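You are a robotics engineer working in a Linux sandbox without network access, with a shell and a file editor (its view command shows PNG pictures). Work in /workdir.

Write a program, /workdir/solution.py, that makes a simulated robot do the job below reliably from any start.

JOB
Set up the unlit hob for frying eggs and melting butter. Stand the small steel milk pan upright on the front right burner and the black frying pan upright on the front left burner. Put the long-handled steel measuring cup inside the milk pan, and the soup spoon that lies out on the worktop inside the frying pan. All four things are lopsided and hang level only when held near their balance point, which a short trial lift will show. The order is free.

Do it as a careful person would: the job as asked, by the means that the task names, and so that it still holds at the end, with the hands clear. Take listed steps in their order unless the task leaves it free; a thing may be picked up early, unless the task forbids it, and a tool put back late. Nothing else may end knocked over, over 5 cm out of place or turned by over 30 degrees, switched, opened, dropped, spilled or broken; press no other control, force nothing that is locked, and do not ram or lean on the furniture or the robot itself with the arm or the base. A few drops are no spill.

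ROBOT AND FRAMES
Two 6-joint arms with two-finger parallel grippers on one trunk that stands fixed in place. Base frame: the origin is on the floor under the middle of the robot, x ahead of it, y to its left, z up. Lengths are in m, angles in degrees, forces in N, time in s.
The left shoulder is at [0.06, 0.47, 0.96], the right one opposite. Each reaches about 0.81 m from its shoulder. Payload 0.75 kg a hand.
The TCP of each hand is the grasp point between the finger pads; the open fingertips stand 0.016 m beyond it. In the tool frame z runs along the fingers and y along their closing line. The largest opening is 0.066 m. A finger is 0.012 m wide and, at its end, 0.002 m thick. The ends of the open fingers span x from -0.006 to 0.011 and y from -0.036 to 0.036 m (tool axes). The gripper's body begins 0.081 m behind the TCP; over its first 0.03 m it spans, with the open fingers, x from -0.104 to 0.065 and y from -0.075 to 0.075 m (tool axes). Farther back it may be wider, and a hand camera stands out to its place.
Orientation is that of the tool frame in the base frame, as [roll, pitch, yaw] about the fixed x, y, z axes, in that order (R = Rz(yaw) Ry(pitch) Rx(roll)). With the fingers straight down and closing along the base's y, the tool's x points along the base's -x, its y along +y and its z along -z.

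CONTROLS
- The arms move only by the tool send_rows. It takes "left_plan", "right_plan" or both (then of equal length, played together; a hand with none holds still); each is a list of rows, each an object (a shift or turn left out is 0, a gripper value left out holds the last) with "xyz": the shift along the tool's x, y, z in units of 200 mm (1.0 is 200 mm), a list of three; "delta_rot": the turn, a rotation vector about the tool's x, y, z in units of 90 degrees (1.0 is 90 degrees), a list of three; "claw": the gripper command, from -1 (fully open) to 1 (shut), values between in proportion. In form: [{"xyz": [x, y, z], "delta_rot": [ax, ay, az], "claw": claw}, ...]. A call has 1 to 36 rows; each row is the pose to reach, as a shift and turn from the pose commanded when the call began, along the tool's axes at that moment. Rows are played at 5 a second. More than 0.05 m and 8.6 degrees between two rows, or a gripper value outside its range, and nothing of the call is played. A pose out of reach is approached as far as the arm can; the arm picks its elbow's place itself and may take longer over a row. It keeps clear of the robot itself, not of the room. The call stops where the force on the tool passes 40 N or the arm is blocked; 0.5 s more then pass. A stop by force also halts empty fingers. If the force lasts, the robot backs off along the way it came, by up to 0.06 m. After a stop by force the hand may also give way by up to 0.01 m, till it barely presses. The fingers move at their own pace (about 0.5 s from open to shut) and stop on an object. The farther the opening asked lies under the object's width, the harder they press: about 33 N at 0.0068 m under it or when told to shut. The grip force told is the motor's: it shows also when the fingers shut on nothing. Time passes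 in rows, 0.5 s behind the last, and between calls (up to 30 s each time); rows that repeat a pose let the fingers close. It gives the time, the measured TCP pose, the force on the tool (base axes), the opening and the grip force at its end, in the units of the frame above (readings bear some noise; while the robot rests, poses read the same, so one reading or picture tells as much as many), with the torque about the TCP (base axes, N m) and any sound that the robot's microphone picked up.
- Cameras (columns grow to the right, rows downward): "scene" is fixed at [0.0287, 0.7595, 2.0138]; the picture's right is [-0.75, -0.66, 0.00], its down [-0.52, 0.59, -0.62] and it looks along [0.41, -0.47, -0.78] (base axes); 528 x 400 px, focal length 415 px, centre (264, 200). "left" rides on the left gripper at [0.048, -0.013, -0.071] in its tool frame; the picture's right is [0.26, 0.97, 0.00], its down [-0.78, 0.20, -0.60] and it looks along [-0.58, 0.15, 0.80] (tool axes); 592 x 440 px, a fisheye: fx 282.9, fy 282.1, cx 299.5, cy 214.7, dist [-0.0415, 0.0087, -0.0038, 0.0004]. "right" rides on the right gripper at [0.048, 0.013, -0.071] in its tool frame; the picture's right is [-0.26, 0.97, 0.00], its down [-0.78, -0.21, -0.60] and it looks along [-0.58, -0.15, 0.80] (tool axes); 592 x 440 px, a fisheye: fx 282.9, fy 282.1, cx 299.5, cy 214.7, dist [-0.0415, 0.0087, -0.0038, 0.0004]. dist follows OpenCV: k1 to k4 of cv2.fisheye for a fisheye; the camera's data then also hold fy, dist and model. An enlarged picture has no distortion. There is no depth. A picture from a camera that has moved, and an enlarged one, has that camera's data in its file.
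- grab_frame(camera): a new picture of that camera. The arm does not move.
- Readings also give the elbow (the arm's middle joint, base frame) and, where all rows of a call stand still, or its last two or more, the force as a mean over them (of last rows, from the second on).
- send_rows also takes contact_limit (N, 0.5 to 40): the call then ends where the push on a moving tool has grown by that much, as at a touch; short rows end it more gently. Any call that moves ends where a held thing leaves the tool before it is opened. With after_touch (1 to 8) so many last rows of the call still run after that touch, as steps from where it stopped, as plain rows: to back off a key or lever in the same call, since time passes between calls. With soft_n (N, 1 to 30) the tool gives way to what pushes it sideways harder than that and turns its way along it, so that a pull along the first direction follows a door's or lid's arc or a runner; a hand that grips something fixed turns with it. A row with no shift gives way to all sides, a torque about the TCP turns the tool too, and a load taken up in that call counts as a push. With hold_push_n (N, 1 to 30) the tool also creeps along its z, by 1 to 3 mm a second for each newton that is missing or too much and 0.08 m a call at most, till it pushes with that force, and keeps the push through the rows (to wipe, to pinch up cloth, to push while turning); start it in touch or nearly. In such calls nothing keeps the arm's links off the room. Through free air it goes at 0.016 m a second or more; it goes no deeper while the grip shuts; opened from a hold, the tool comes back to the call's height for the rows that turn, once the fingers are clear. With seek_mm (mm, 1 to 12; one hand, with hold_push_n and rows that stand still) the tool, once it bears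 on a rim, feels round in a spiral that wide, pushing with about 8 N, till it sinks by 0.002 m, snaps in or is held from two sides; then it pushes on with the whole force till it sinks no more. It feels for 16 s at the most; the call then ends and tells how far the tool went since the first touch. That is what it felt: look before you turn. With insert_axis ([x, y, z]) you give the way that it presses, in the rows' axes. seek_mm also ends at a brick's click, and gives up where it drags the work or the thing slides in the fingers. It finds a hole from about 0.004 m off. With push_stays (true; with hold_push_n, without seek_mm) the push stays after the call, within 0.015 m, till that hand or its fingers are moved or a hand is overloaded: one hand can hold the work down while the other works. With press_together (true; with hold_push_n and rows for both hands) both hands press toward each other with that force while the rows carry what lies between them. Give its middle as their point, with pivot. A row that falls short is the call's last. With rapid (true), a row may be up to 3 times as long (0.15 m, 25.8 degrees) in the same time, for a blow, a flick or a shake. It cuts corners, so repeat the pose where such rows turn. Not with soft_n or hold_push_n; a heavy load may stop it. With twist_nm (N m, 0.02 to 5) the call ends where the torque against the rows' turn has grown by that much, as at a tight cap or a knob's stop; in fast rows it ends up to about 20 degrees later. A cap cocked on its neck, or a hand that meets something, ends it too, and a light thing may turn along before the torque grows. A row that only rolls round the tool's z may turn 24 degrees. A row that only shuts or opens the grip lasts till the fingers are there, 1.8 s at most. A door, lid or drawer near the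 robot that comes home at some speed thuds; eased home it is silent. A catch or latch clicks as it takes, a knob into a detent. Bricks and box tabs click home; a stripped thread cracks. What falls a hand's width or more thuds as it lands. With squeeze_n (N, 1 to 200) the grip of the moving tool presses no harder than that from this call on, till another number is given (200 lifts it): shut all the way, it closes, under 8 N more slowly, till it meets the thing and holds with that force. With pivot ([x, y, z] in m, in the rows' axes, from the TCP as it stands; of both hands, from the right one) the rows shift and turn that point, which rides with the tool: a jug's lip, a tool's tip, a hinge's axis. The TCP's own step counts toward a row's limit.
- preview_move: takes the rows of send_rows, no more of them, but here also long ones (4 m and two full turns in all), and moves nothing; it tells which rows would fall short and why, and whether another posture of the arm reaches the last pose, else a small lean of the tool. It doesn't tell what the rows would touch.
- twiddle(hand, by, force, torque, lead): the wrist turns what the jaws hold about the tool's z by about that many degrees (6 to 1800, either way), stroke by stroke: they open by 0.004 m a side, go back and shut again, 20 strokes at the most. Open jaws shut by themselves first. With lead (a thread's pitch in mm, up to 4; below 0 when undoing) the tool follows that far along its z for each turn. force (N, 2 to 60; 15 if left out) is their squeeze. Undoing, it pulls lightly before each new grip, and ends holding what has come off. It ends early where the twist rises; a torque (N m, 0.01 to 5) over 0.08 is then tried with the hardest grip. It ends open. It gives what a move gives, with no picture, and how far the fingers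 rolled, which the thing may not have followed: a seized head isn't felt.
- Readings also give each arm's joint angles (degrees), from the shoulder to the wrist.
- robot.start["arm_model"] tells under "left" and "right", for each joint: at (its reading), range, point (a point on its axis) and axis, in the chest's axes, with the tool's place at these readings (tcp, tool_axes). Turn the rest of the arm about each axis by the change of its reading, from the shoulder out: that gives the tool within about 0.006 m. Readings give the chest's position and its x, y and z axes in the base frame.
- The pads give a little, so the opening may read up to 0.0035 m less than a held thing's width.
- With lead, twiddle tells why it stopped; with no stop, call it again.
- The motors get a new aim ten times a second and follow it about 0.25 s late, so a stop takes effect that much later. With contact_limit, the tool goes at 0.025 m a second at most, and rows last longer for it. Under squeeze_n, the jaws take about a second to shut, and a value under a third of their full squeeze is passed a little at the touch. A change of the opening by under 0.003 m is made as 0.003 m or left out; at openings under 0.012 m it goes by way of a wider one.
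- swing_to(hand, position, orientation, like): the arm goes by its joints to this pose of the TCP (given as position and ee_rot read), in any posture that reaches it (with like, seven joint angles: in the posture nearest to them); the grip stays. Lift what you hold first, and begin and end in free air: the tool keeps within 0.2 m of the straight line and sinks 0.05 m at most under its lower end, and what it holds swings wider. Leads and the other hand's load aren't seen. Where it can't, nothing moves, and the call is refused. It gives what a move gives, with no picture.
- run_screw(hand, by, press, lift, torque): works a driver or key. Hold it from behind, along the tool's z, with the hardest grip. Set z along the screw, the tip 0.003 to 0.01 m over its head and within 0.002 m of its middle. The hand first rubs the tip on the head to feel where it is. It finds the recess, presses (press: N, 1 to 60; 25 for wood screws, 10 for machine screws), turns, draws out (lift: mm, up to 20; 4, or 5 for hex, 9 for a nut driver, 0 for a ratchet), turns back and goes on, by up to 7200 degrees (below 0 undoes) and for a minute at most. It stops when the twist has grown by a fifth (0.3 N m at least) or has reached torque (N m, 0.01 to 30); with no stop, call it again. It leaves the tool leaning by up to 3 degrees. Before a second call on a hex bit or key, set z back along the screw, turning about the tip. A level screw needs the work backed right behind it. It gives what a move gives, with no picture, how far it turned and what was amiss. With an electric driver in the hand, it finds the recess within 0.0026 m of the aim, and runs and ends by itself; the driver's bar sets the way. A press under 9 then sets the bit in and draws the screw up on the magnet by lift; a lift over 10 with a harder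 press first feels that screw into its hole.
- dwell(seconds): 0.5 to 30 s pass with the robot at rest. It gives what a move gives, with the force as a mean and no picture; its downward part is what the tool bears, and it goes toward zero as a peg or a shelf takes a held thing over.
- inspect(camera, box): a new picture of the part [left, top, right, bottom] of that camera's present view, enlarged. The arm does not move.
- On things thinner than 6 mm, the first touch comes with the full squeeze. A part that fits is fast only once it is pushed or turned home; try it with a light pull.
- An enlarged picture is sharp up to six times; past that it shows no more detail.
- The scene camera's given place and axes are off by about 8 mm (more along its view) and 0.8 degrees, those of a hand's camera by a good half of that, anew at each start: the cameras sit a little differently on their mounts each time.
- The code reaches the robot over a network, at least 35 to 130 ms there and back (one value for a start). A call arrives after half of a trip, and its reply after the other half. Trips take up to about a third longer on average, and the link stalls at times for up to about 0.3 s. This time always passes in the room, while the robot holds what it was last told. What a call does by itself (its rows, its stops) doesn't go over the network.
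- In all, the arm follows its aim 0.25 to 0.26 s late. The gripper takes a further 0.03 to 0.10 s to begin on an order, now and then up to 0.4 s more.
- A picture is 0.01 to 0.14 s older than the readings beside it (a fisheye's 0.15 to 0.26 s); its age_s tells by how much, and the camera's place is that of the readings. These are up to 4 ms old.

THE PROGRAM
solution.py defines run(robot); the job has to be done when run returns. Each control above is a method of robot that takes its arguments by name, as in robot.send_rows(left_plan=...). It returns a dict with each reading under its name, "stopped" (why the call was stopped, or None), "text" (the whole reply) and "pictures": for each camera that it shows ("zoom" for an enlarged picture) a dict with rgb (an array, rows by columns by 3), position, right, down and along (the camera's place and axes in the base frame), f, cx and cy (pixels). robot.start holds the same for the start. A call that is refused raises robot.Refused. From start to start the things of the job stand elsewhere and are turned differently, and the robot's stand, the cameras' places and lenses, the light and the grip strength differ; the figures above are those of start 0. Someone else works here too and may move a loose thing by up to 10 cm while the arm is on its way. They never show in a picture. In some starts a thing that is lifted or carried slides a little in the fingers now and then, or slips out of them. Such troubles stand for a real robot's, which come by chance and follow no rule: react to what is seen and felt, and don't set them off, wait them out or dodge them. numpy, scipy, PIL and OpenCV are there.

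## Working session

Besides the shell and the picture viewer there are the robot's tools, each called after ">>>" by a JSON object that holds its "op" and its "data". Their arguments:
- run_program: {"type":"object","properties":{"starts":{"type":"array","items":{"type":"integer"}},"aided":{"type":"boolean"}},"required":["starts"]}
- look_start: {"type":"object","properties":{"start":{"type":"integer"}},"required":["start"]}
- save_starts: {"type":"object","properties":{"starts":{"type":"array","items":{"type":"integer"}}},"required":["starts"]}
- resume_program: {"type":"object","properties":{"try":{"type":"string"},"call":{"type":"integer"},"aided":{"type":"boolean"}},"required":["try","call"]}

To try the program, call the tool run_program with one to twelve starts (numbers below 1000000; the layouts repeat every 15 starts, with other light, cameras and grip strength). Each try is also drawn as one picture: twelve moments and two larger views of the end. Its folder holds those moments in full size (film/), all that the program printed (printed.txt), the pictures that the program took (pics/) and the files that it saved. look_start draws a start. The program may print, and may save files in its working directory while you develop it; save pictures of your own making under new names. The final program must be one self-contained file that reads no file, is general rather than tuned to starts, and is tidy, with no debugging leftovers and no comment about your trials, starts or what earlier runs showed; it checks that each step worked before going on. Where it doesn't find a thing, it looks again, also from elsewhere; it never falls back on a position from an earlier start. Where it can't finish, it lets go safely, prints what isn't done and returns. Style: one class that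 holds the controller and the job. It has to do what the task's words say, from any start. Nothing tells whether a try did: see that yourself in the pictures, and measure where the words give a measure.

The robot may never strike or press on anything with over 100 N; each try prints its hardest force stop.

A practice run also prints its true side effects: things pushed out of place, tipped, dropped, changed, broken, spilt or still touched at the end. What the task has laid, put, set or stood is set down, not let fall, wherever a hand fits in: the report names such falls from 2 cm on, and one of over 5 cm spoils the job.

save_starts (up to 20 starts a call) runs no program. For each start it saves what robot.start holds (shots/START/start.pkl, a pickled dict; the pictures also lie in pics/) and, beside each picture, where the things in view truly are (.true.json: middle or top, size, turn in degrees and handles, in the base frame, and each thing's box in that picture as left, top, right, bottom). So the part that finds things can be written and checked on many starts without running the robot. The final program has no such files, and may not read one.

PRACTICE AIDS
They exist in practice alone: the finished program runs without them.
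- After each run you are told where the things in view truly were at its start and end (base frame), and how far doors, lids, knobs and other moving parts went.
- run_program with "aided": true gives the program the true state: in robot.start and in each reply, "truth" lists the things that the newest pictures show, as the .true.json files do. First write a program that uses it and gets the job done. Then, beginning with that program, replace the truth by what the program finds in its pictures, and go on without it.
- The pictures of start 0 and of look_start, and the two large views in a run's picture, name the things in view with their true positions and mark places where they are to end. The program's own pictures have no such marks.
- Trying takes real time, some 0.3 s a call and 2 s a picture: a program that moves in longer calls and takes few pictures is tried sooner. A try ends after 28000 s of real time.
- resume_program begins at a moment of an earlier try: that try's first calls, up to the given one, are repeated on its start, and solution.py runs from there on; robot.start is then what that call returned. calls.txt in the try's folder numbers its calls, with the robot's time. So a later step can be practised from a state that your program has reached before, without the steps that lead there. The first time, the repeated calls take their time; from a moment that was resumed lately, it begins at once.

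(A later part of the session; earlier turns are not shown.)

View /tmp/a.png

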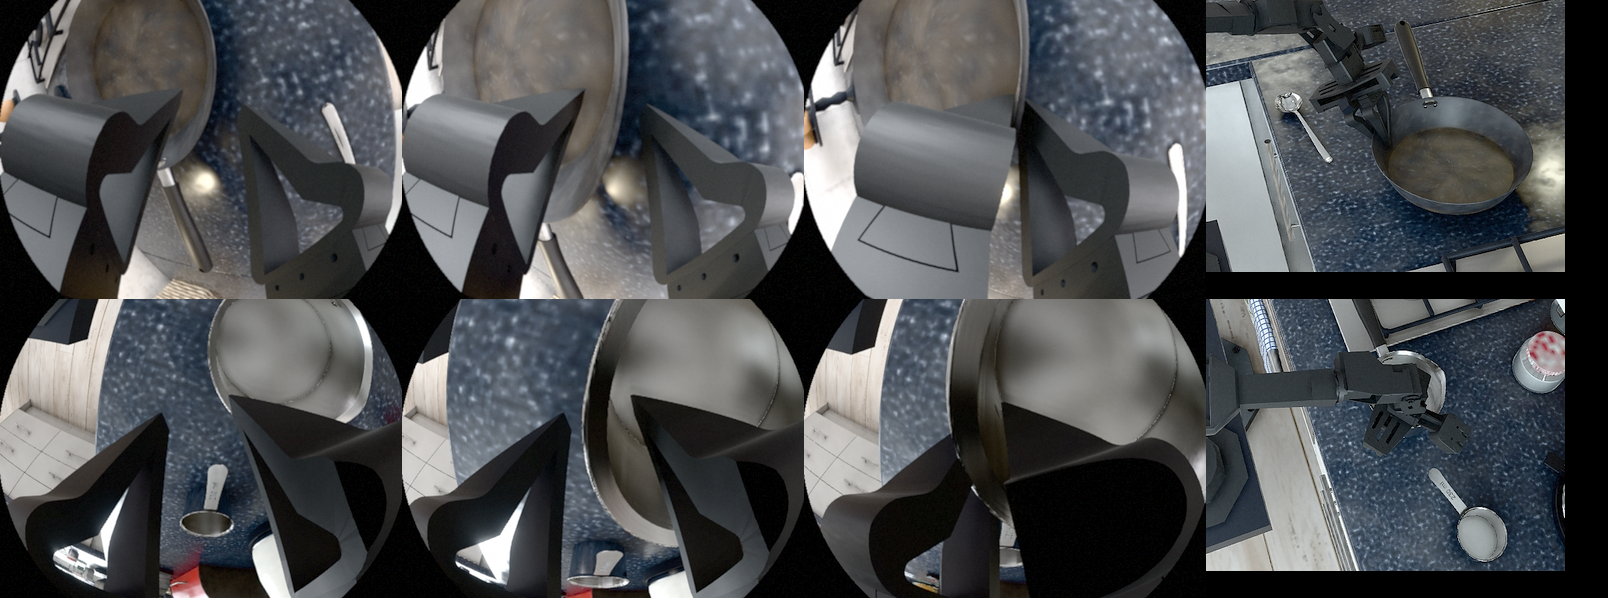

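```bash
cd /workdir; cat src/a_geom.py
```

```text
"""Sets up the hob: the two pans go onto the front burners, the cup and the spoon into them.

The scene camera is calibrated on the hob's grate and maps the worktop's speckle. The hand
cameras locate themselves on that map, which calibrates each arm. Things are found by fitting
outline models to the pictures' edges: before they are gripped, while they hang in the hand
and after they are set down. Poses are 4 x 4 matrices in the base frame, in metres.
"""
from types import SimpleNamespace

import cv2
import numpy as np
from scipy.ndimage import map_coordinates, maximum_filter
from scipy.optimize import least_squares
from scipy.spatial.transform import Rotation

WORKTOP = 0.910           # height of the worktop
GRATE = 0.957             # height of the pan supports
BURNER_SPAN = 0.225       # from the hob's middle line to a front burner
HOB_PLATE = (-0.175, 0.335, 0.345)    # front, back and half width, from between the front burners
COUNTER_FRONT = -0.275    # the worktop's front edge, from the same place

SIDE = {"left": 1, "right": -1}
SHOULDER = {"left": np.array([0.06, 0.47, 0.96]), "right": np.array([0.06, -0.47, 0.96])}
UPPER_ARM, FOREARM, HAND_LENGTH = 0.306, 0.300, 0.200
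FINGERTIP = 0.016         # beyond the TCP
FULL_OPENING = 0.066
# Sections of a finger, tip first: z, x range, and y range outward from its inner face.
FINGER = ((0.018, (-0.004, 0.011), (-0.002, 0.004)), (-0.006, (-0.008, 0.014), (-0.002, 0.016)),
          (-0.030, (-0.012, 0.016), (-0.002, 0.028)), (-0.045, (-0.014, 0.020), (-0.002, 0.042)),
          (-0.065, (-0.017, 0.021), (-0.002, 0.044)), (-0.085, (-0.020, 0.022), (-0.002, 0.045)))

MAP_STEP = 0.0015
MAP_CORNER = np.array([0.12, -1.20])
MAP_SIZE = (600, 1600)
UP = np.array([0.0, 0.0, 1.0])

# Each thing is a round bowl with a handle along +x; its origin lies under the bowl's middle.
# rim and floor: (radius, height). handle: (x, height, half width, half thickness) along it.
SHAPES = {
    "frying pan": dict(rim=(0.1227, 0.043), floor=(0.097, 0.004), handle=(
        (0.145, 0.042, 0.0098, 0.007), (0.190, 0.051, 0.0117, 0.008),
        (0.230, 0.059, 0.0133, 0.009), (0.268, 0.066, 0.0129, 0.009))),
    "milk pan": dict(rim=(0.0694, 0.0713), floor=(0.065, 0.003), handle=(
        (0.090, 0.056, 0.0110, 0.009), (0.130, 0.068, 0.0123, 0.010),
        (0.170, 0.079, 0.0150, 0.012), (0.205, 0.090, 0.0140, 0.012))),
    "measuring cup": dict(rim=(0.040, 0.052), floor=(0.0358, 0.0015), handle=(
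        (0.046, 0.0513, 0.0088, 0.0005), (0.080, 0.0514, 0.0087, 0.0005),
        (0.116, 0.0516, 0.0105, 0.0005))),
    "soup spoon": dict(rim=(0.0233, 0.0145), floor=None, handle=(
        (0.028, 0.0160, 0.0032, 0.001), (0.050, 0.0170, 0.0030, 0.001),
        (0.085, 0.0102, 0.0044, 0.001), (0.115, 0.0040, 0.0055, 0.001),
        (0.148, 0.0015, 0.0062, 0.001))),
}
RIM, FLOOR, HANDLE = 0, 1, 2


# ---------------------------------------------------------------- poses

def make_pose(position=(0, 0, 0), rotation=np.eye(3)):
    pose = np.eye(4)
    pose[:3, :3], pose[:3, 3] = rotation, position
    return pose


def turn(vector):
    return Rotation.from_rotvec(vector).as_matrix()


def level_pose(x, y, z, yaw):
    return make_pose((x, y, z), turn(yaw * UP))


def apply(pose, points):
    return np.asarray(points) @ pose[:3, :3].T + pose[:3, 3]


def nudge(pose, step):
    """The pose shifted by step[:3] and turned about its own origin by step[3:], in base axes."""
    return make_pose(pose[:3, 3] + step[:3], turn(step[3:]) @ pose[:3, :3])


def gap(start, end):
    """The step that nudges start onto end."""
    spin = Rotation.from_matrix(end[:3, :3] @ start[:3, :3].T).as_rotvec()
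    return np.r_[end[:3, 3] - start[:3, 3], spin]


def raised(pose, height):
    return nudge(pose, np.r_[height * UP, 0, 0, 0])


def unit(vectors):
    return vectors / (np.linalg.norm(vectors, axis=-1, keepdims=True) + 1e-12)


def heading(angle):
    return np.array([np.cos(angle), np.sin(angle), 0.0])


def yaw_of(pose):
    return np.arctan2(pose[1, 0], pose[0, 0])


def tilt_of(pose):
    """How far a thing leans from upright, in degrees."""
    return np.degrees(np.arccos(np.clip(pose[2, 2], -1, 1)))


def wrap(angle):
    return (angle + np.pi) % (2 * np.pi) - np.pi


def hand_pose(position, yaw=0.0, lean=0.0):
    """Fingers down, the camera facing `yaw`, the fingers leaning that way by `lean` (degrees)."""
    angles = [180, lean, 180 + yaw]
    return make_pose(position, Rotation.from_euler("xyz", angles, degrees=True).as_matrix())


# ---------------------------------------------------------------- pictures

def make_view(picture):
    """A picture as log brightness, with its camera and a mask of the usable pixels."""
    u, _, vt = np.linalg.svd(np.array([picture[k] for k in ("right", "down", "along")]).T)
    grey = np.log(picture["rgb"].astype(np.float32).mean(axis=2) + 12)
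    clear = np.zeros(grey.shape, np.float32)
    clear[3:-3, 3:-3] = 1
    return SimpleNamespace(
        pose=make_pose(picture["position"], u @ vt), grey=grey, clear=clear, edges=None,
        focal=np.array([picture["f"], picture.get("fy", picture["f"])]),
        centre=np.array([picture["cx"], picture["cy"]]) - 0.5,
        dist=picture["dist"] if picture.get("model") == "fisheye" else None)


def project(view, points, pose=None):
    pose = view.pose if pose is None else pose
    local = (np.asarray(points) - pose[:3, 3]) @ pose[:3, :3]
    if view.dist is None:
        scale = 1 / np.maximum(local[..., 2], 1e-3)
    else:
        radius = np.hypot(local[..., 0], local[..., 1]) + 1e-9
        angle = np.arctan2(radius, local[..., 2])
        scale = angle * np.polyval(np.r_[view.dist[::-1], 1], angle ** 2) / radius
    return local[..., :2] * scale[..., None] * view.focal + view.centre


def sample(image, pixels):
    return map_coordinates(image, [pixels[..., 1], pixels[..., 0]], order=1)


def blur(image, sigma):
    return cv2.GaussianBlur(image, (0, 0), sigma)


def plan_view(view, corner, size, step, height):
    """The view as seen from above on a level plane (rows along x), and where it is usable."""
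    axes = [corner[k] + step * (np.arange(2 * size[k]) - 0.5) / 2 for k in (0, 1)]
    x, y = np.meshgrid(*axes, indexing="ij")
    pixels = project(view, np.dstack([x, y, np.full_like(x, height)])).astype(np.float32)
    grey = cv2.remap(view.grey, pixels, None, cv2.INTER_LINEAR, borderMode=cv2.BORDER_REPLICATE)
    clear = cv2.remap(view.clear, pixels, None, cv2.INTER_LINEAR)
    return [cv2.resize(image, (size[1], size[0]), interpolation=cv2.INTER_AREA)
            for image in (grey, clear)]


def speckle(view, corner, size):
    """The worktop's fine pattern in plan view, with even contrast."""
    grey, clear = plan_view(view, corner, size, MAP_STEP, WORKTOP)
    detail = blur(grey, 1.0) - blur(grey, 3.0)
    return clear * detail / np.sqrt(blur(detail ** 2, 5.0) + 0.015 ** 2)


def best_shift(area, patch):
    """Where a patch lies in a larger area, in cells from its middle; None if nowhere."""
    scores = cv2.matchTemplate(area, patch, cv2.TM_CCOEFF_NORMED)
    _, peak, _, (j, i) = cv2.minMaxLoc(scores)
    if peak < 0.45 or min(i, j) == 0 or max(i, j) == len(scores) - 1:
        return None
    fine = [0.5 * (before - after) / min(before - 2 * peak + after, -1e-6) for before, after in (
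        (scores[i - 1, j], scores[i + 1, j]), (scores[i, j - 1], scores[i, j + 1]))]
    return np.array([i, j]) + fine - len(scores) // 2


def edge_field(grey, sigma):
    """Cosine and sine of twice the gradient's angle; both fade where there is no edge."""
    smooth = blur(grey, sigma)
    across = cv2.Sobel(smooth, cv2.CV_32F, 1, 0) / 8
    down = cv2.Sobel(smooth, cv2.CV_32F, 0, 1) / 8
    power = across ** 2 + down ** 2 + 0.012 ** 2
    return (across ** 2 - down ** 2) / power, 2 * across * down / power


def hide(view, points):
    """Masks the part of a view that the hull of these points covers."""
    pixels = np.clip(project(view, points), -5000, 5000).astype(np.int32)
    cv2.fillConvexPoly(view.clear, cv2.convexHull(pixels), 0)


def finger_sections(opening):
    """Corners of both fingers in the tool frame, by finger and section."""
    return np.array([[[(x, side * (opening / 2 + y), z) for x in xs for y in ys]
                      for z, xs, ys in FINGER] for side in (-1, 1)])


# ---------------------------------------------------------------- outline models

def make_outline(pieces):
    """Joins (points, tangents, signed half width, half thickness, part) pieces."""
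    points, tangents = (np.vstack([piece[k] for piece in pieces]) for k in (0, 1))
    width, thickness, part = (
        np.concatenate([np.broadcast_to(piece[k], len(piece[0])) for piece in pieces])
        for k in (2, 3, 4))
    return SimpleNamespace(points=points, tangents=tangents, width=width, thickness=thickness,
                           part=part, rim=None)


def bar(start, end, widths, thicknesses, count):
    """The two edges of a bar, or the single one of a bar without width."""
    share = (np.arange(count) + 0.5) / count
    points = np.array(start) + np.outer(share, np.subtract(end, start))
    tangents = np.tile(unit(np.subtract(end, start)), (count, 1))
    width, thickness = (np.interp(share, (0, 1), ends) for ends in (widths, thicknesses))
    return [(points, tangents, side * width, thickness, HANDLE)
            for side in ((-1, 1) if width.any() else (1,))]


def circle(radius, height, count=24):
    angles = np.linspace(0, 2 * np.pi, count, endpoint=False)
    return np.c_[radius * np.cos(angles), radius * np.sin(angles), np.full(count, height)]


def thing_outline(shape):
    pieces = []
    for part, ring, count in ((RIM, shape["rim"], 72), (FLOOR, shape["floor"], 36)):
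        if ring:
            points = circle(*ring, count)
            pieces.append((points, unit(np.cross(UP, points)), 0.0, 0.0, part))
    for a, b in zip(shape["handle"], shape["handle"][1:]):
        pieces += bar((a[0], 0, a[1]), (b[0], 0, b[1]), (a[2], b[2]), (a[3], b[3]), 8)
    outline = make_outline(pieces)
    outline.rim = shape["rim"]
    return outline


def hob_outline():
    """The bars of the pan supports and the edges of the plate, from between the front burners."""
    front, _, half = HOB_PLATE
    frame, arm, plate = (0.0333, 0.0046), (0.0420, 0.0052), (0.0072, 0.0)    # height, radius
    lines = [(-0.063, -0.08, -0.063, 0.08, frame), (-0.05, 0, 0.05, 0, arm), (0.2, 0, 0.28, 0, arm),
             (front, -0.32, front, 0.32, plate)]
    for s in (-1, 1):
        y = s * BURNER_SPAN
        lines += [(-0.105, s * 0.145, -0.105, s * 0.305, frame),
                  (-0.085, s * 0.3265, 0.2, s * 0.3265, frame),
                  (0.125, s * 0.07, 0.125, s * 0.095, arm),
                  (-0.165, s * half, -0.12, s * half, plate)]
        for x in (0.0, 0.215):
            lines += [(x, y - 0.09, x, y - 0.05, arm), (x, y + 0.05, x, y + 0.09, arm),
                      (x - 0.09, y, x - 0.05, y, arm), (x + 0.05, y, x + 0.085, y, arm)]
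    pieces = []
    for x0, y0, x1, y1, (z, radius) in lines:
        count = int(np.hypot(x1 - x0, y1 - y0) / 0.012) + 2
        pieces += bar((x0, y0, z), (x1, y1, z), (radius, radius), (radius, radius), count)
    return make_outline(pieces)


def silhouette(view, outline, pose, camera=None):
    """Pixels and normals of an outline at this pose, and which of its points can be seen."""
    camera = view.pose if camera is None else camera
    points = outline.points
    sight = (camera[:3, 3] - pose[:3, 3]) @ pose[:3, :3] - points
    aside = unit(np.cross(outline.tangents, sight))
    upright = aside[:, 2] ** 2
    half = np.sqrt(outline.width ** 2 * (1 - upright) + outline.thickness ** 2 * upright)
    edge = points + aside * (half * np.sign(outline.width))[:, None]
    pixels = project(view, apply(pose, edge), camera)
    along = unit(project(view, apply(pose, edge + 1e-4 * outline.tangents), camera) - pixels)
    seen = sample(view.clear, pixels) > 0.5
    if outline.rim:
        radius, height = outline.rim
        rise = (height - points[:, 2]) / np.maximum(sight[:, 2], 1e-3)
        inside = np.linalg.norm((points + sight * rise[:, None])[:, :2], axis=1) < radius - 0.004
        seen &= inside | (outline.part != FLOOR)
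    return pixels, np.c_[-along[:, 1], along[:, 0]], seen


def nearest_edges(view, pixels, normals, reach):
    """The strongest edge within `reach` pixels along each normal, and its strength."""
    offsets = np.arange(-reach - 1, reach + 1.01, 0.5)
    lines = pixels[:, None] + normals[:, None] * offsets[:, None]
    along = np.c_[normals[:, 1], -normals[:, 0]][:, None]
    profile = np.mean([sample(view.grey, lines + k * along) for k in range(-3, 4)], axis=0)
    slope, offsets = np.abs(profile[:, 3:] - profile[:, :-3]), offsets[:-3] + 0.75
    best = (slope * np.exp(-0.5 * (offsets / reach) ** 2)).argmax(axis=1)
    best, index = np.clip(best, 1, len(offsets) - 2), np.arange(len(best))
    before, peak, after = (slope[index, best + k] for k in (-1, 0, 1))
    fine = np.clip(0.25 * (before - after) / np.minimum(before - 2 * peak + after, -1e-6), -0.5, 0.5)
    return pixels + normals * (offsets[best] + fine)[:, None], peak


def edge_support(view, outline, pose):
    """For each point of the outline, how well an edge runs along it (-1 to 1); and if it is seen."""
    if view.edges is None:
        view.edges = [blur(part, 1.0) for part in edge_field(view.grey, 0.8)]
    pixels, normals, seen = silhouette(view, outline, pose)
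    cos, sin = (sample(part, pixels) for part in view.edges)
    nx, ny = normals.T
    return seen * (cos * (nx ** 2 - ny ** 2) + sin * 2 * nx * ny), seen


def match_score(views, outline, pose):
    """How well both the rim and the handle show at this pose: about 0 for chance, 1 at best."""
    support, seen = np.sum([edge_support(view, outline, pose) for view in views], axis=0)
    rim, handle = (support[part].sum() / (seen[part].sum() + 0.15 * part.sum())
                   for part in (outline.part == RIM, outline.part == HANDLE))
    return float(np.sqrt(max(rim, 0) * max(handle, 0)))


def fit_outline(views, outline, pose, slack, reaches=(6, 4, 2.5, 2)):
    """Moves the pose onto the pictures' edges; `slack` is how far each of its six ways may give."""
    slack, step = np.asarray(slack, float), np.zeros(6)
    for reach in reaches:
        targets = []
        for view in views:
            pixels, normals, seen = silhouette(view, outline, nudge(pose, step * slack))
            edges, strength = nearest_edges(view, pixels, normals, reach)
            targets.append((edges, normals * (seen * np.clip(strength / 0.12, 0, 1))[:, None]))

        def misfit(trial):
            moved = nudge(pose, trial * slack)
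            errors = np.concatenate([((silhouette(view, outline, moved)[0] - edges) * normals).sum(1)
                                     for view, (edges, normals) in zip(views, targets)])
            return np.r_[soften(errors, reach / 3), trial]

        step = least_squares(misfit, step, max_nfev=8).x
    return nudge(pose, step * slack)


def soften(errors, scale):
    """Residuals whose squares grow only by the logarithm beyond `scale`, to blunt outliers."""
    return np.sign(errors) * scale * np.sqrt(np.log1p((errors / scale) ** 2))


def ring_candidates(views, shape, low, high, level, count):
    """The likeliest places for the middle of a thing's rim between two corners."""
    radius, height = shape["rim"]
    step = 0.002
    margin = int(radius / step) + 4
    corner = np.asarray(low) - margin * step
    size = np.ceil((np.asarray(high) - low) / step).astype(int) + 2 * margin
    down, across = np.mgrid[-margin:margin + 1, -margin:margin + 1].astype(np.float32)
    ring = np.exp(-0.5 * (np.hypot(down, across) - radius / step) ** 2)
    ring /= ring.sum()
    angle = 2 * np.arctan2(down, across)
    support = seen = 0
    for view in views:
        grey, clear = plan_view(view, corner, size, step, level + height)
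        cos, sin = edge_field(grey, 0.8)
        support += (cv2.filter2D(cos * clear, -1, ring * np.cos(angle))
                    + cv2.filter2D(sin * clear, -1, ring * np.sin(angle)))
        seen += cv2.filter2D(clear, -1, ring)
    score = (support / (seen + 0.3))[margin:-margin, margin:-margin]
    peaks = np.argwhere((score == maximum_filter(score, 9)) & (score > 0.05))
    return [low + step * peak for peak in sorted(peaks, key=lambda p: -score[tuple(p)])[:count]]


def search_outline(views, shape, outline, low, high, level):
    """The best upright pose of a thing that stands at this level between two corners."""
    handle = outline.part == HANDLE
    guesses = []
    for x, y in ring_candidates(views, shape, low, high, level, 8):
        poses = [level_pose(x, y, level, yaw) for yaw in np.radians(np.arange(0, 360, 2))]
        support = [sum(edge_support(view, outline, pose)[0][handle].sum() for view in views)
                   for pose in poses]
        guesses.append(poses[int(np.argmax(support))])
    guesses.sort(key=lambda pose: -match_score(views, outline, pose))
    fits = [fit_outline(views, outline, pose, RESTING, (4, 2.5, 2)) for pose in guesses[:3]]
    return max(((match_score(views, outline, pose), pose) for pose in fits),
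               key=lambda fit: fit[0], default=(0.0, None))


RESTING = (0.02, 0.02, 1e-6, 1e-6, 1e-6, 0.2)
```

```bash
cd /workdir; cat src/b_core.py; echo ------; cat src/dev_tools.py; echo ------; cat src/exp2.py
```

```text
class HobJob:
    """The controller of both arms and the job that they do."""

    def __init__(self, robot):
        self.robot = robot
        self.reading = robot.start
        self.outlines = {name: thing_outline(shape) for name, shape in SHAPES.items()}
        self.things = {}                # the last seen pose of each thing
        self.hob = None
        self.scene_error = np.zeros(6)
        self.speckle_map = None
        self.aim = {hand: self.read_pose(hand) for hand in SIDE}
        # Per arm: six joint offsets, the camera's error on its mount, the shift of its foot.
        self.arm_error = {hand: np.zeros(15) for hand in SIDE}
        self.fixes = {hand: [] for hand in SIDE}

    # ------------------------------------------------------------ the scene camera

    def scene_view(self, box):
        view = make_view(self.robot.inspect(camera="scene", box=box)["pictures"]["zoom"])
        view.pose = nudge(view.pose, self.scene_error)
        return view

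    def scene_close_up(self, points):
        """An enlarged scene picture around these points, or nothing if they are out of view."""
        whole = make_view(self.robot.start["pictures"]["scene"])
        pixels = project(whole, points, nudge(whole.pose, self.scene_error))
        frame = np.array(whole.grey.shape[::-1])
        middle = (pixels.min(axis=0) + pixels.max(axis=0)) / 2
        if (middle < 0).any() or (middle > frame).any():
            return []
        half = frame * np.clip((np.ptp(pixels, axis=0) / frame).max() * 1.15, 0.2, 1.0) / 2
        middle = np.clip(middle, half, frame - half)
        return [self.scene_view([int(v) for v in np.r_[middle - half, middle + half]])]

    def scene_mosaic(self, zoom=3):
        """The whole scene picture, enlarged tile by tile and evened out in brightness."""
        mosaic = make_view(self.robot.grab_frame(camera="scene")["pictures"]["scene"])
        rows, columns = mosaic.grey.shape
        coarse = cv2.resize(mosaic.grey, None, fx=zoom, fy=zoom, interpolation=cv2.INTER_LINEAR)
        mosaic.pose = nudge(mosaic.pose, self.scene_error)
        mosaic.focal, mosaic.centre = mosaic.focal * zoom, (mosaic.centre + 0.5) * zoom - 0.5
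        mosaic.grey, mosaic.clear = coarse.copy(), np.ones_like(coarse)
        for top in np.linspace(0, rows - rows / zoom, zoom).round().astype(int).tolist():
            for left in np.linspace(0, columns - columns / zoom, zoom).round().astype(int).tolist():
                tile = self.scene_view([left, top, left + columns // zoom, top + rows // zoom])
                scale = mosaic.focal / tile.focal
                warp = np.c_[np.diag(scale), mosaic.centre - scale * tile.centre - (zoom * left, zoom * top)]
                place = np.s_[zoom * top:zoom * top + rows, zoom * left:zoom * left + columns]
                fine = cv2.warpAffine(tile.grey, warp, coarse[place].shape[::-1],
                                      borderMode=cv2.BORDER_REPLICATE)
                mosaic.grey[place] = fine + blur(coarse[place] - fine, 8)
        return mosaic

    def find_hob(self, view):
        """Fits the hob to the scene view and corrects that camera by it; tells if that worked."""
        outline = hob_outline()
        bars = outline.points[outline.width > 0]
        step, corner, size, half = 0.004, np.array([0.1, -0.8]), (280, 400), 105
        grey, _ = plan_view(view, corner, size, step, GRATE - 0.008)
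        ridges = np.clip(blur(grey, 3.0) - blur(grey, 1.0), -0.15, 0.15)
        best = (-np.inf,)
        for yaw in np.radians(np.arange(-10, 10.1, 1.0)):
            for scale in (0.95, 0.975, 1.0, 1.025, 1.05):
                cells = scale * apply(level_pose(0, 0, 0, yaw), bars)[:, :2] / step
                template = np.zeros((2 * half + 1, 2 * half + 1), np.float32)
                template[tuple((cells.round().astype(int) + half).T)] = 1
                _, score, _, (j, i) = cv2.minMaxLoc(cv2.matchTemplate(ridges, template, cv2.TM_CCORR))
                if score > best[0]:
                    best = score, yaw, corner + step * (np.array([i, j]) + half), step * cells
        _, yaw, origin, places = best
        slack = np.r_[[0.008] * 3, [np.radians(0.8)] * 3, 0.1, 0.1, np.radians(2)]

        def unpack(trial):
            values = trial * slack
            return nudge(view.pose, values[:6]), level_pose(*(origin + values[6:8]), WORKTOP, values[8])

        pixels = project(view, np.c_[origin + places, WORKTOP + bars[:, 2]])

        def coarse_misfit(trial):
            camera, hob = unpack(trial)
            return np.r_[0.3 * (project(view, apply(hob, bars), camera) - pixels).ravel(), trial]

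        trial = least_squares(coarse_misfit, np.r_[np.zeros(8), yaw / slack[8]]).x
        for reach in (5, 3, 2, 2):
            camera, hob = unpack(trial)
            pixels, normals, _ = silhouette(view, outline, hob, camera)
            edges, strength = nearest_edges(view, pixels, normals, reach)

            def misfit(values):
                camera, hob = unpack(values)
                errors = ((silhouette(view, outline, hob, camera)[0] - edges) * normals).sum(axis=1)
                return np.r_[2 * soften(errors * (strength > 0.1), reach / 4), values]

            trial = least_squares(misfit, trial).x
        camera, hob = unpack(trial)
        given, view.pose = view.pose, camera
        if edge_support(view, outline, hob)[0].mean() < 0.35:
            view.pose = given
            return False
        self.scene_error, self.hob = gap(given, camera), hob
        return True

    def map_worktop(self, view):
        """Keeps the worktop's speckle, without the hob and the things that stand on it."""
        view = SimpleNamespace(**{**vars(view), "clear": view.clear.copy()})
        front, back, half = HOB_PLATE
        hide(view, apply(self.hob, [(x, y, z) for x in (front, back) for y in (-half, half)
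                                    for z in (0, GRATE - WORKTOP)]))
        for name, pose in self.things.items():
            radius, height = SHAPES[name]["rim"]
            hide(view, apply(pose, np.r_[circle(radius, 0), circle(radius, height)]))
        self.speckle_map = speckle(view, MAP_CORNER, MAP_SIZE)
        front_row = int((self.hob[0, 3] + COUNTER_FRONT - MAP_CORNER[0]) / MAP_STEP)
        self.speckle_map[:max(front_row, 0)] = 0

    # ------------------------------------------------------------ where the hands truly are

    def read_pose(self, hand):
        rotation = Rotation.from_euler("xyz", self.reading[hand + "_ee_rot"], degrees=True)
        return make_pose(self.reading[hand + "_position"], rotation.as_matrix())

    def opening(self, hand):
        return self.reading[hand + "_grip_width"]

    def error_model(self, hand, point, on_camera):
        """The 6 x 15 matrix that turns an arm's errors into the error of a point of its hand."""
        model = self.robot.start["arm_model"][hand]
        chain, columns = make_pose(self.robot.start["chest position"]), []
        for at, spot, axis, angle in zip(model["at"], model["point"], model["axis"],
                                         self.reading[hand + "_joint angles"]):
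            if np.any(axis):
                direction = chain[:3, :3] @ axis
                columns.append(np.r_[np.cross(direction, point - apply(chain, spot)), direction])
                spin = turn(unit(np.array(axis)) * np.radians(angle - at))
                chain = chain @ make_pose(spot - spin @ spot, spin)
        mount = np.kron(np.eye(2), self.read_pose(hand)[:3, :3]) * on_camera
        return np.hstack([np.array(columns).T, mount, np.eye(6)[:, :3]])

    def true_pose(self, hand):
        pose = self.read_pose(hand)
        return nudge(pose, self.error_model(hand, pose[:3, 3], False) @ self.arm_error[hand])

    def locate_camera(self, view):
        """The pose of a hand's camera from the worktop's speckle, or None if too little is seen."""
        prior, half, cells = view.pose, 14, 380
        slack, trial = np.r_[[0.02] * 3, [0.06] * 3], np.zeros(6)
        padded = np.pad(self.speckle_map, cells)
        for reach in (36, 6, 3):
            view.pose = nudge(prior, trial * slack)
            height = view.pose[2, 3] - WORKTOP
            below = view.pose[:2, 3] + 0.3 * height * view.pose[:2, 2]
            first = ((below - MAP_CORNER) / MAP_STEP).astype(int) - cells // 2
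            first = np.clip(first, 50 - cells, np.array(MAP_SIZE) - 50)
            corner = MAP_CORNER + first * MAP_STEP
            pattern = speckle(view, corner, (cells, cells))
            seen, mapped = [], []
            for i in range(half, cells - half, half):
                for j in range(half, cells - half, half):
                    spot = corner + MAP_STEP * np.array([i, j])
                    patch = pattern[i - half:i + half + 1, j - half:j + half + 1]
                    if (patch == 0).mean() > 0.3 or np.linalg.norm(spot - view.pose[:2, 3]) > 2.5 * height:
                        continue
                    row, column = first + (i, j) + cells - half - reach
                    span = 2 * (half + reach) + 1
                    shift = best_shift(padded[row:row + span, column:column + span], patch)
                    if shift is not None:
                        seen.append(np.r_[spot, WORKTOP])
                        mapped.append(np.r_[spot + MAP_STEP * shift, WORKTOP])
            seen, mapped, view.pose, guess = np.array(seen), np.array(mapped), prior, view.pose
            if len(seen) < 12:
                return None
            _, agree = cv2.estimateAffine2D(1000 * seen[:, :2], 1000 * mapped[:, :2],
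                                            ransacReprojThreshold=4, maxIters=5000)
            agree = agree.ravel() > 0
            pixels, mapped = project(view, seen[agree], guess), mapped[agree]

            def errors(values):
                return (project(view, mapped, nudge(prior, values * slack)) - pixels).ravel()

            trial = least_squares(lambda values: np.r_[2 * soften(errors(values), 0.7), values], trial).x
        good = np.linalg.norm(errors(trial).reshape(-1, 2), axis=1) < 1.0
        return nudge(prior, trial * slack) if good.sum() >= 40 and good.mean() > 0.7 else None

    def hand_view(self, hand, calibrate=False):
        """A new picture of a hand's camera at its true pose, with the fingers masked."""
        view = make_view(self.robot.grab_frame(camera=hand)["pictures"][hand])
        given, model = view.pose, self.error_model(hand, view.pose[:3, 3], True)
        view.pose = nudge(given, model @ self.arm_error[hand])
        rows, columns = np.indices(view.grey.shape)
        view.clear[np.hypot(columns - view.centre[0], rows - view.centre[1]) > 0.98 * view.focal[0]] = 0
        for finger in apply(self.true_pose(hand), finger_sections(self.opening(hand))):
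            for k in range(len(FINGER) - 1):
                hide(view, finger[k:k + 2].reshape(-1, 3))
        view.clear = cv2.erode(view.clear, np.ones((9, 9)))
        located = self.locate_camera(view) if calibrate else None
        if located is not None:
            self.fixes[hand].append((model, gap(given, located)))
            self.fit_arm(hand)
            view.pose = nudge(given, model @ self.arm_error[hand])
        return view

    def fit_arm(self, hand):
        slack = np.r_[[np.radians(2.0)] * 6, [0.005] * 3, [np.radians(0.5)] * 3, 0.01, 0.01, 0.002]
        noise = np.r_[[0.0007] * 3, [np.radians(0.15)] * 3]

        def misfit(trial):
            errors = [(model @ (trial * slack) - error) / noise for model, error in self.fixes[hand]]
            return np.r_[soften(np.concatenate(errors), 4.0), trial]

        rows = np.vstack([model * slack / noise[:, None] for model, _ in self.fixes[hand]] + [np.eye(15)])
        wanted = np.concatenate([error / noise for _, error in self.fixes[hand]] + [np.zeros(15)])
        start = np.linalg.lstsq(rows, wanted, rcond=None)[0]
        self.arm_error[hand] = least_squares(misfit, start).x * slack

    # ------------------------------------------------------------ moving

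    def swing(self, hand, pose):
        """A free move by the joints, for an empty hand in free air."""
        angles = Rotation.from_matrix(pose[:3, :3]).as_euler("xyz", degrees=True)
        self.reading = self.robot.swing_to(hand=hand, position=pose[:3, 3].tolist(),
                                           orientation=angles.tolist())
        self.aim[hand] = pose

    def play(self, hand, poses, **options):
        """Plays poses to aim at as rows; returns why the arm was stopped, or None."""
        for first in range(0, len(poses), 36):
            batch, back = poses[first:first + 36], np.linalg.inv(self.aim[hand])
            rows = [{"xyz": (step[:3] / 0.2).tolist(), "delta_rot": (step[3:] / (np.pi / 2)).tolist()}
                    for step in (gap(np.eye(4), back @ pose) for pose in batch)]
            self.reading = self.robot.send_rows(**{hand + "_plan": rows}, **options)
            if self.reading["stopped"]:
                self.aim[hand] = self.read_pose(hand)
                return self.reading["stopped"]
            self.aim[hand] = batch[-1]
        return None

    def shift(self, hand, step, speed=0.10, **options):
        """Moves the aim by a step, easing in and out; `speed` is the mean, in m/s."""
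        seconds = max(np.linalg.norm(step[:3]), 0.25 * np.linalg.norm(step[3:])) / speed
        count = max(int(np.ceil(seconds * 5)), 1)
        shares = (1 - np.cos(np.pi * np.arange(1, count + 1) / count)) / 2
        return self.play(hand, [nudge(self.aim[hand], step * share) for share in shares], **options)

    def move(self, hand, target, speed=0.10, tolerance=None, tries=6):
        """Takes the true hand to a pose, and corrects what the soft joints leave if asked to."""
        stopped = self.shift(hand, gap(self.true_pose(hand), target), speed)
        for _ in range(tries if tolerance else 0):
            error = gap(self.true_pose(hand), target)
            if stopped or max(np.linalg.norm(error[:3]), 0.1 * np.linalg.norm(error[3:])) < tolerance:
                break
            stopped = self.shift(hand, error, speed)
        return stopped

    def grip(self, hand, opening, rows=2):
        claw = 1 - 2 * opening / FULL_OPENING
        self.reading = self.robot.send_rows(**{hand + "_plan": [{"claw": claw}] * rows})

    def park(self, hand):
        self.swing(hand, hand_pose((0.08, SIDE[hand] * 0.20, 1.14), -90 * SIDE[hand]))
------


# ======== development only ========
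import pickle, time
class Recorder:
    def __init__(s, robot):
        s.r = robot; s.start = robot.start; s.Refused = robot.Refused; s.log = [('start', {}, robot.start)]; s.truth = {}
        s.note(robot.start)
    def note(s, r):
        for t in r.get('truth', []) or []: s.truth[t['name']] = t
    def __getattr__(s, n):
        def f(**k):
            r = getattr(s.r, n)(**k); s.log.append((n, k, r)); s.note(r); return r
        return f
LOG = []
def say(*a):
    LOG.append(' '.join(str(np.round(x, 4).tolist()) if isinstance(x, (np.ndarray, float, np.floating)) else str(x) for x in a))
def dump(rec):
    pickle.dump(rec.log, open('log.pkl', 'wb')); open('say.txt', 'w').write('\n'.join(LOG) + '\n')
OFF = {'frying pan': (-0.0775, 0, 0), 'milk pan': (-0.075, 0.0035, 0), 'measuring cup': (-0.0425, 0, 0), 'soup spoon': (0.0645, 0, 0)}
def truth_pose(t):
    p = level_pose(*t['centre'][:2], t['foot_top_z'][0], np.radians(t['yaw'])) @ make_pose(OFF[t['name']])
    return p @ level_pose(0, 0, 0, np.pi) if t['name'] == 'soup spoon' else p
def mm(step): return '[' + ' '.join('%.1f' % v for v in step[:3] * 1000) + ' | ' + ' '.join('%.1f' % v for v in np.degrees(step[3:])) + ']'
------

def rim_grasp(rim, azimuth, slope, depth, flip, lean=0.0):
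    out = heading(azimuth)
    along = -np.sin(slope) * out - np.cos(slope) * UP
    closing = flip * (np.cos(slope) * out - np.sin(slope) * UP)
    R = np.c_[np.cross(closing, along), closing, along]
    return make_pose(rim[0] * out + rim[1] * UP + (depth - FINGERTIP) * along, R @ turn([0, lean, 0]))

def run(robot):
    rec = Recorder(robot); job = HobJob(rec)
    def st(tag, hand, name=None):
        r = job.reading
        say(tag, 't', r['t'], 'true', (job.true_pose(hand)[:3, 3]), 'aim-read', mm(gap(job.read_pose(hand), job.aim[hand])), 'F', r[hand + '_contact_force'], 'open', r[hand + '_grip_width'], r[hand + '_gripper_force'], r['stopped'])
        if name:
            v = job.hand_view(hand); loc = job.locate_camera(v)
            job.scene_close_up(apply(job.true_pose(hand), np.r_[circle(0.2, 0)]))
            t = rec.truth[name]; say('    ', t['centre'], 'yaw', t['yaw'], 'tilt', t['tilt'], t['foot_top_z'], 'cam err', None if loc is None else mm(gap(v.pose, loc)))
    try:
        for hand in SIDE: job.park(hand)
        view = job.scene_mosaic(); job.find_hob(view); b = rec.truth['front left burner']['top']
        W = job.hob @ np.linalg.inv(make_pose([b[0], b[1] - 0.225, WORKTOP]))
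        for n in SHAPES: job.things[n] = W @ truth_pose(rec.truth[n])
        job.map_worktop(view)
        x0 = job.hob[0, 3] + COUNTER_FRONT
        for hand, s in SIDE.items():
            for (x, y, z, yaw, lean) in ((0.0, 0.42, 1.14, 0, 0), (0.0, 0.70, 1.14, 0, 0), (0.14, 0.74, 1.10, -80, 0), (0.16, 0.60, 1.08, 0, 30), (0.14, 0.45, 1.10, 80, 15)):
                job.swing(hand, hand_pose((x0 + x, s * y, z), s * yaw, lean))
                job.hand_view(hand, True)
            name = 'frying pan' if hand == 'left' else 'milk pan'
            P = W @ truth_pose(rec.truth[name])
            if hand == 'left': G = rim_grasp(SHAPES[name]['rim'], np.radians(140) - yaw_of(P), np.radians(33), 0.034, 1)
            else: G = rim_grasp((0.067, 0.0713), np.radians(-140) - yaw_of(P), 0, 0.04, -1)
            T = P @ G
            job.swing(hand, raised(T @ make_pose([0, 0, -0.06]), 0.04)); job.grip(hand, 0.03); st('hover', hand, name)
            P = W @ truth_pose(rec.truth[name]); T = P @ G
            job.move(hand, T @ make_pose([0, 0, -0.05])); 
            for k in range(4):
                st('pre %s' % mm(gap(job.true_pose(hand), T @ make_pose([0, 0, -0.05]))), hand); job.move(hand, T @ make_pose([0, 0, -0.05]))
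            job.move(hand, T, 0.05)
            for k in range(3):
                st('at %s' % mm(gap(job.true_pose(hand), T)), hand); job.move(hand, T)
            st('at', hand, name)
            job.grip(hand, 0); st('shut', hand, name)
            for k in range(3):
                job.shift(hand, np.r_[0, 0, 0.02, 0, 0, 0], 0.03); st('lift', hand, name)
            job.reading = rec.dwell(seconds=5); st('wait', hand, name)
            for k in range(7):
                job.shift(hand, np.r_[0, 0, -0.01, 0, 0, 0], 0.03); st('down', hand)
            st('down', hand, name)
            job.grip(hand, 0.03); st('open', hand, name)
            job.move(hand, job.true_pose(hand) @ make_pose([0, 0, -0.08]), 0.06); st('away', hand, name)
            job.move(hand, raised(job.true_pose(hand), 0.08))
            job.park(hand)
    finally:
        dump(rec)
```

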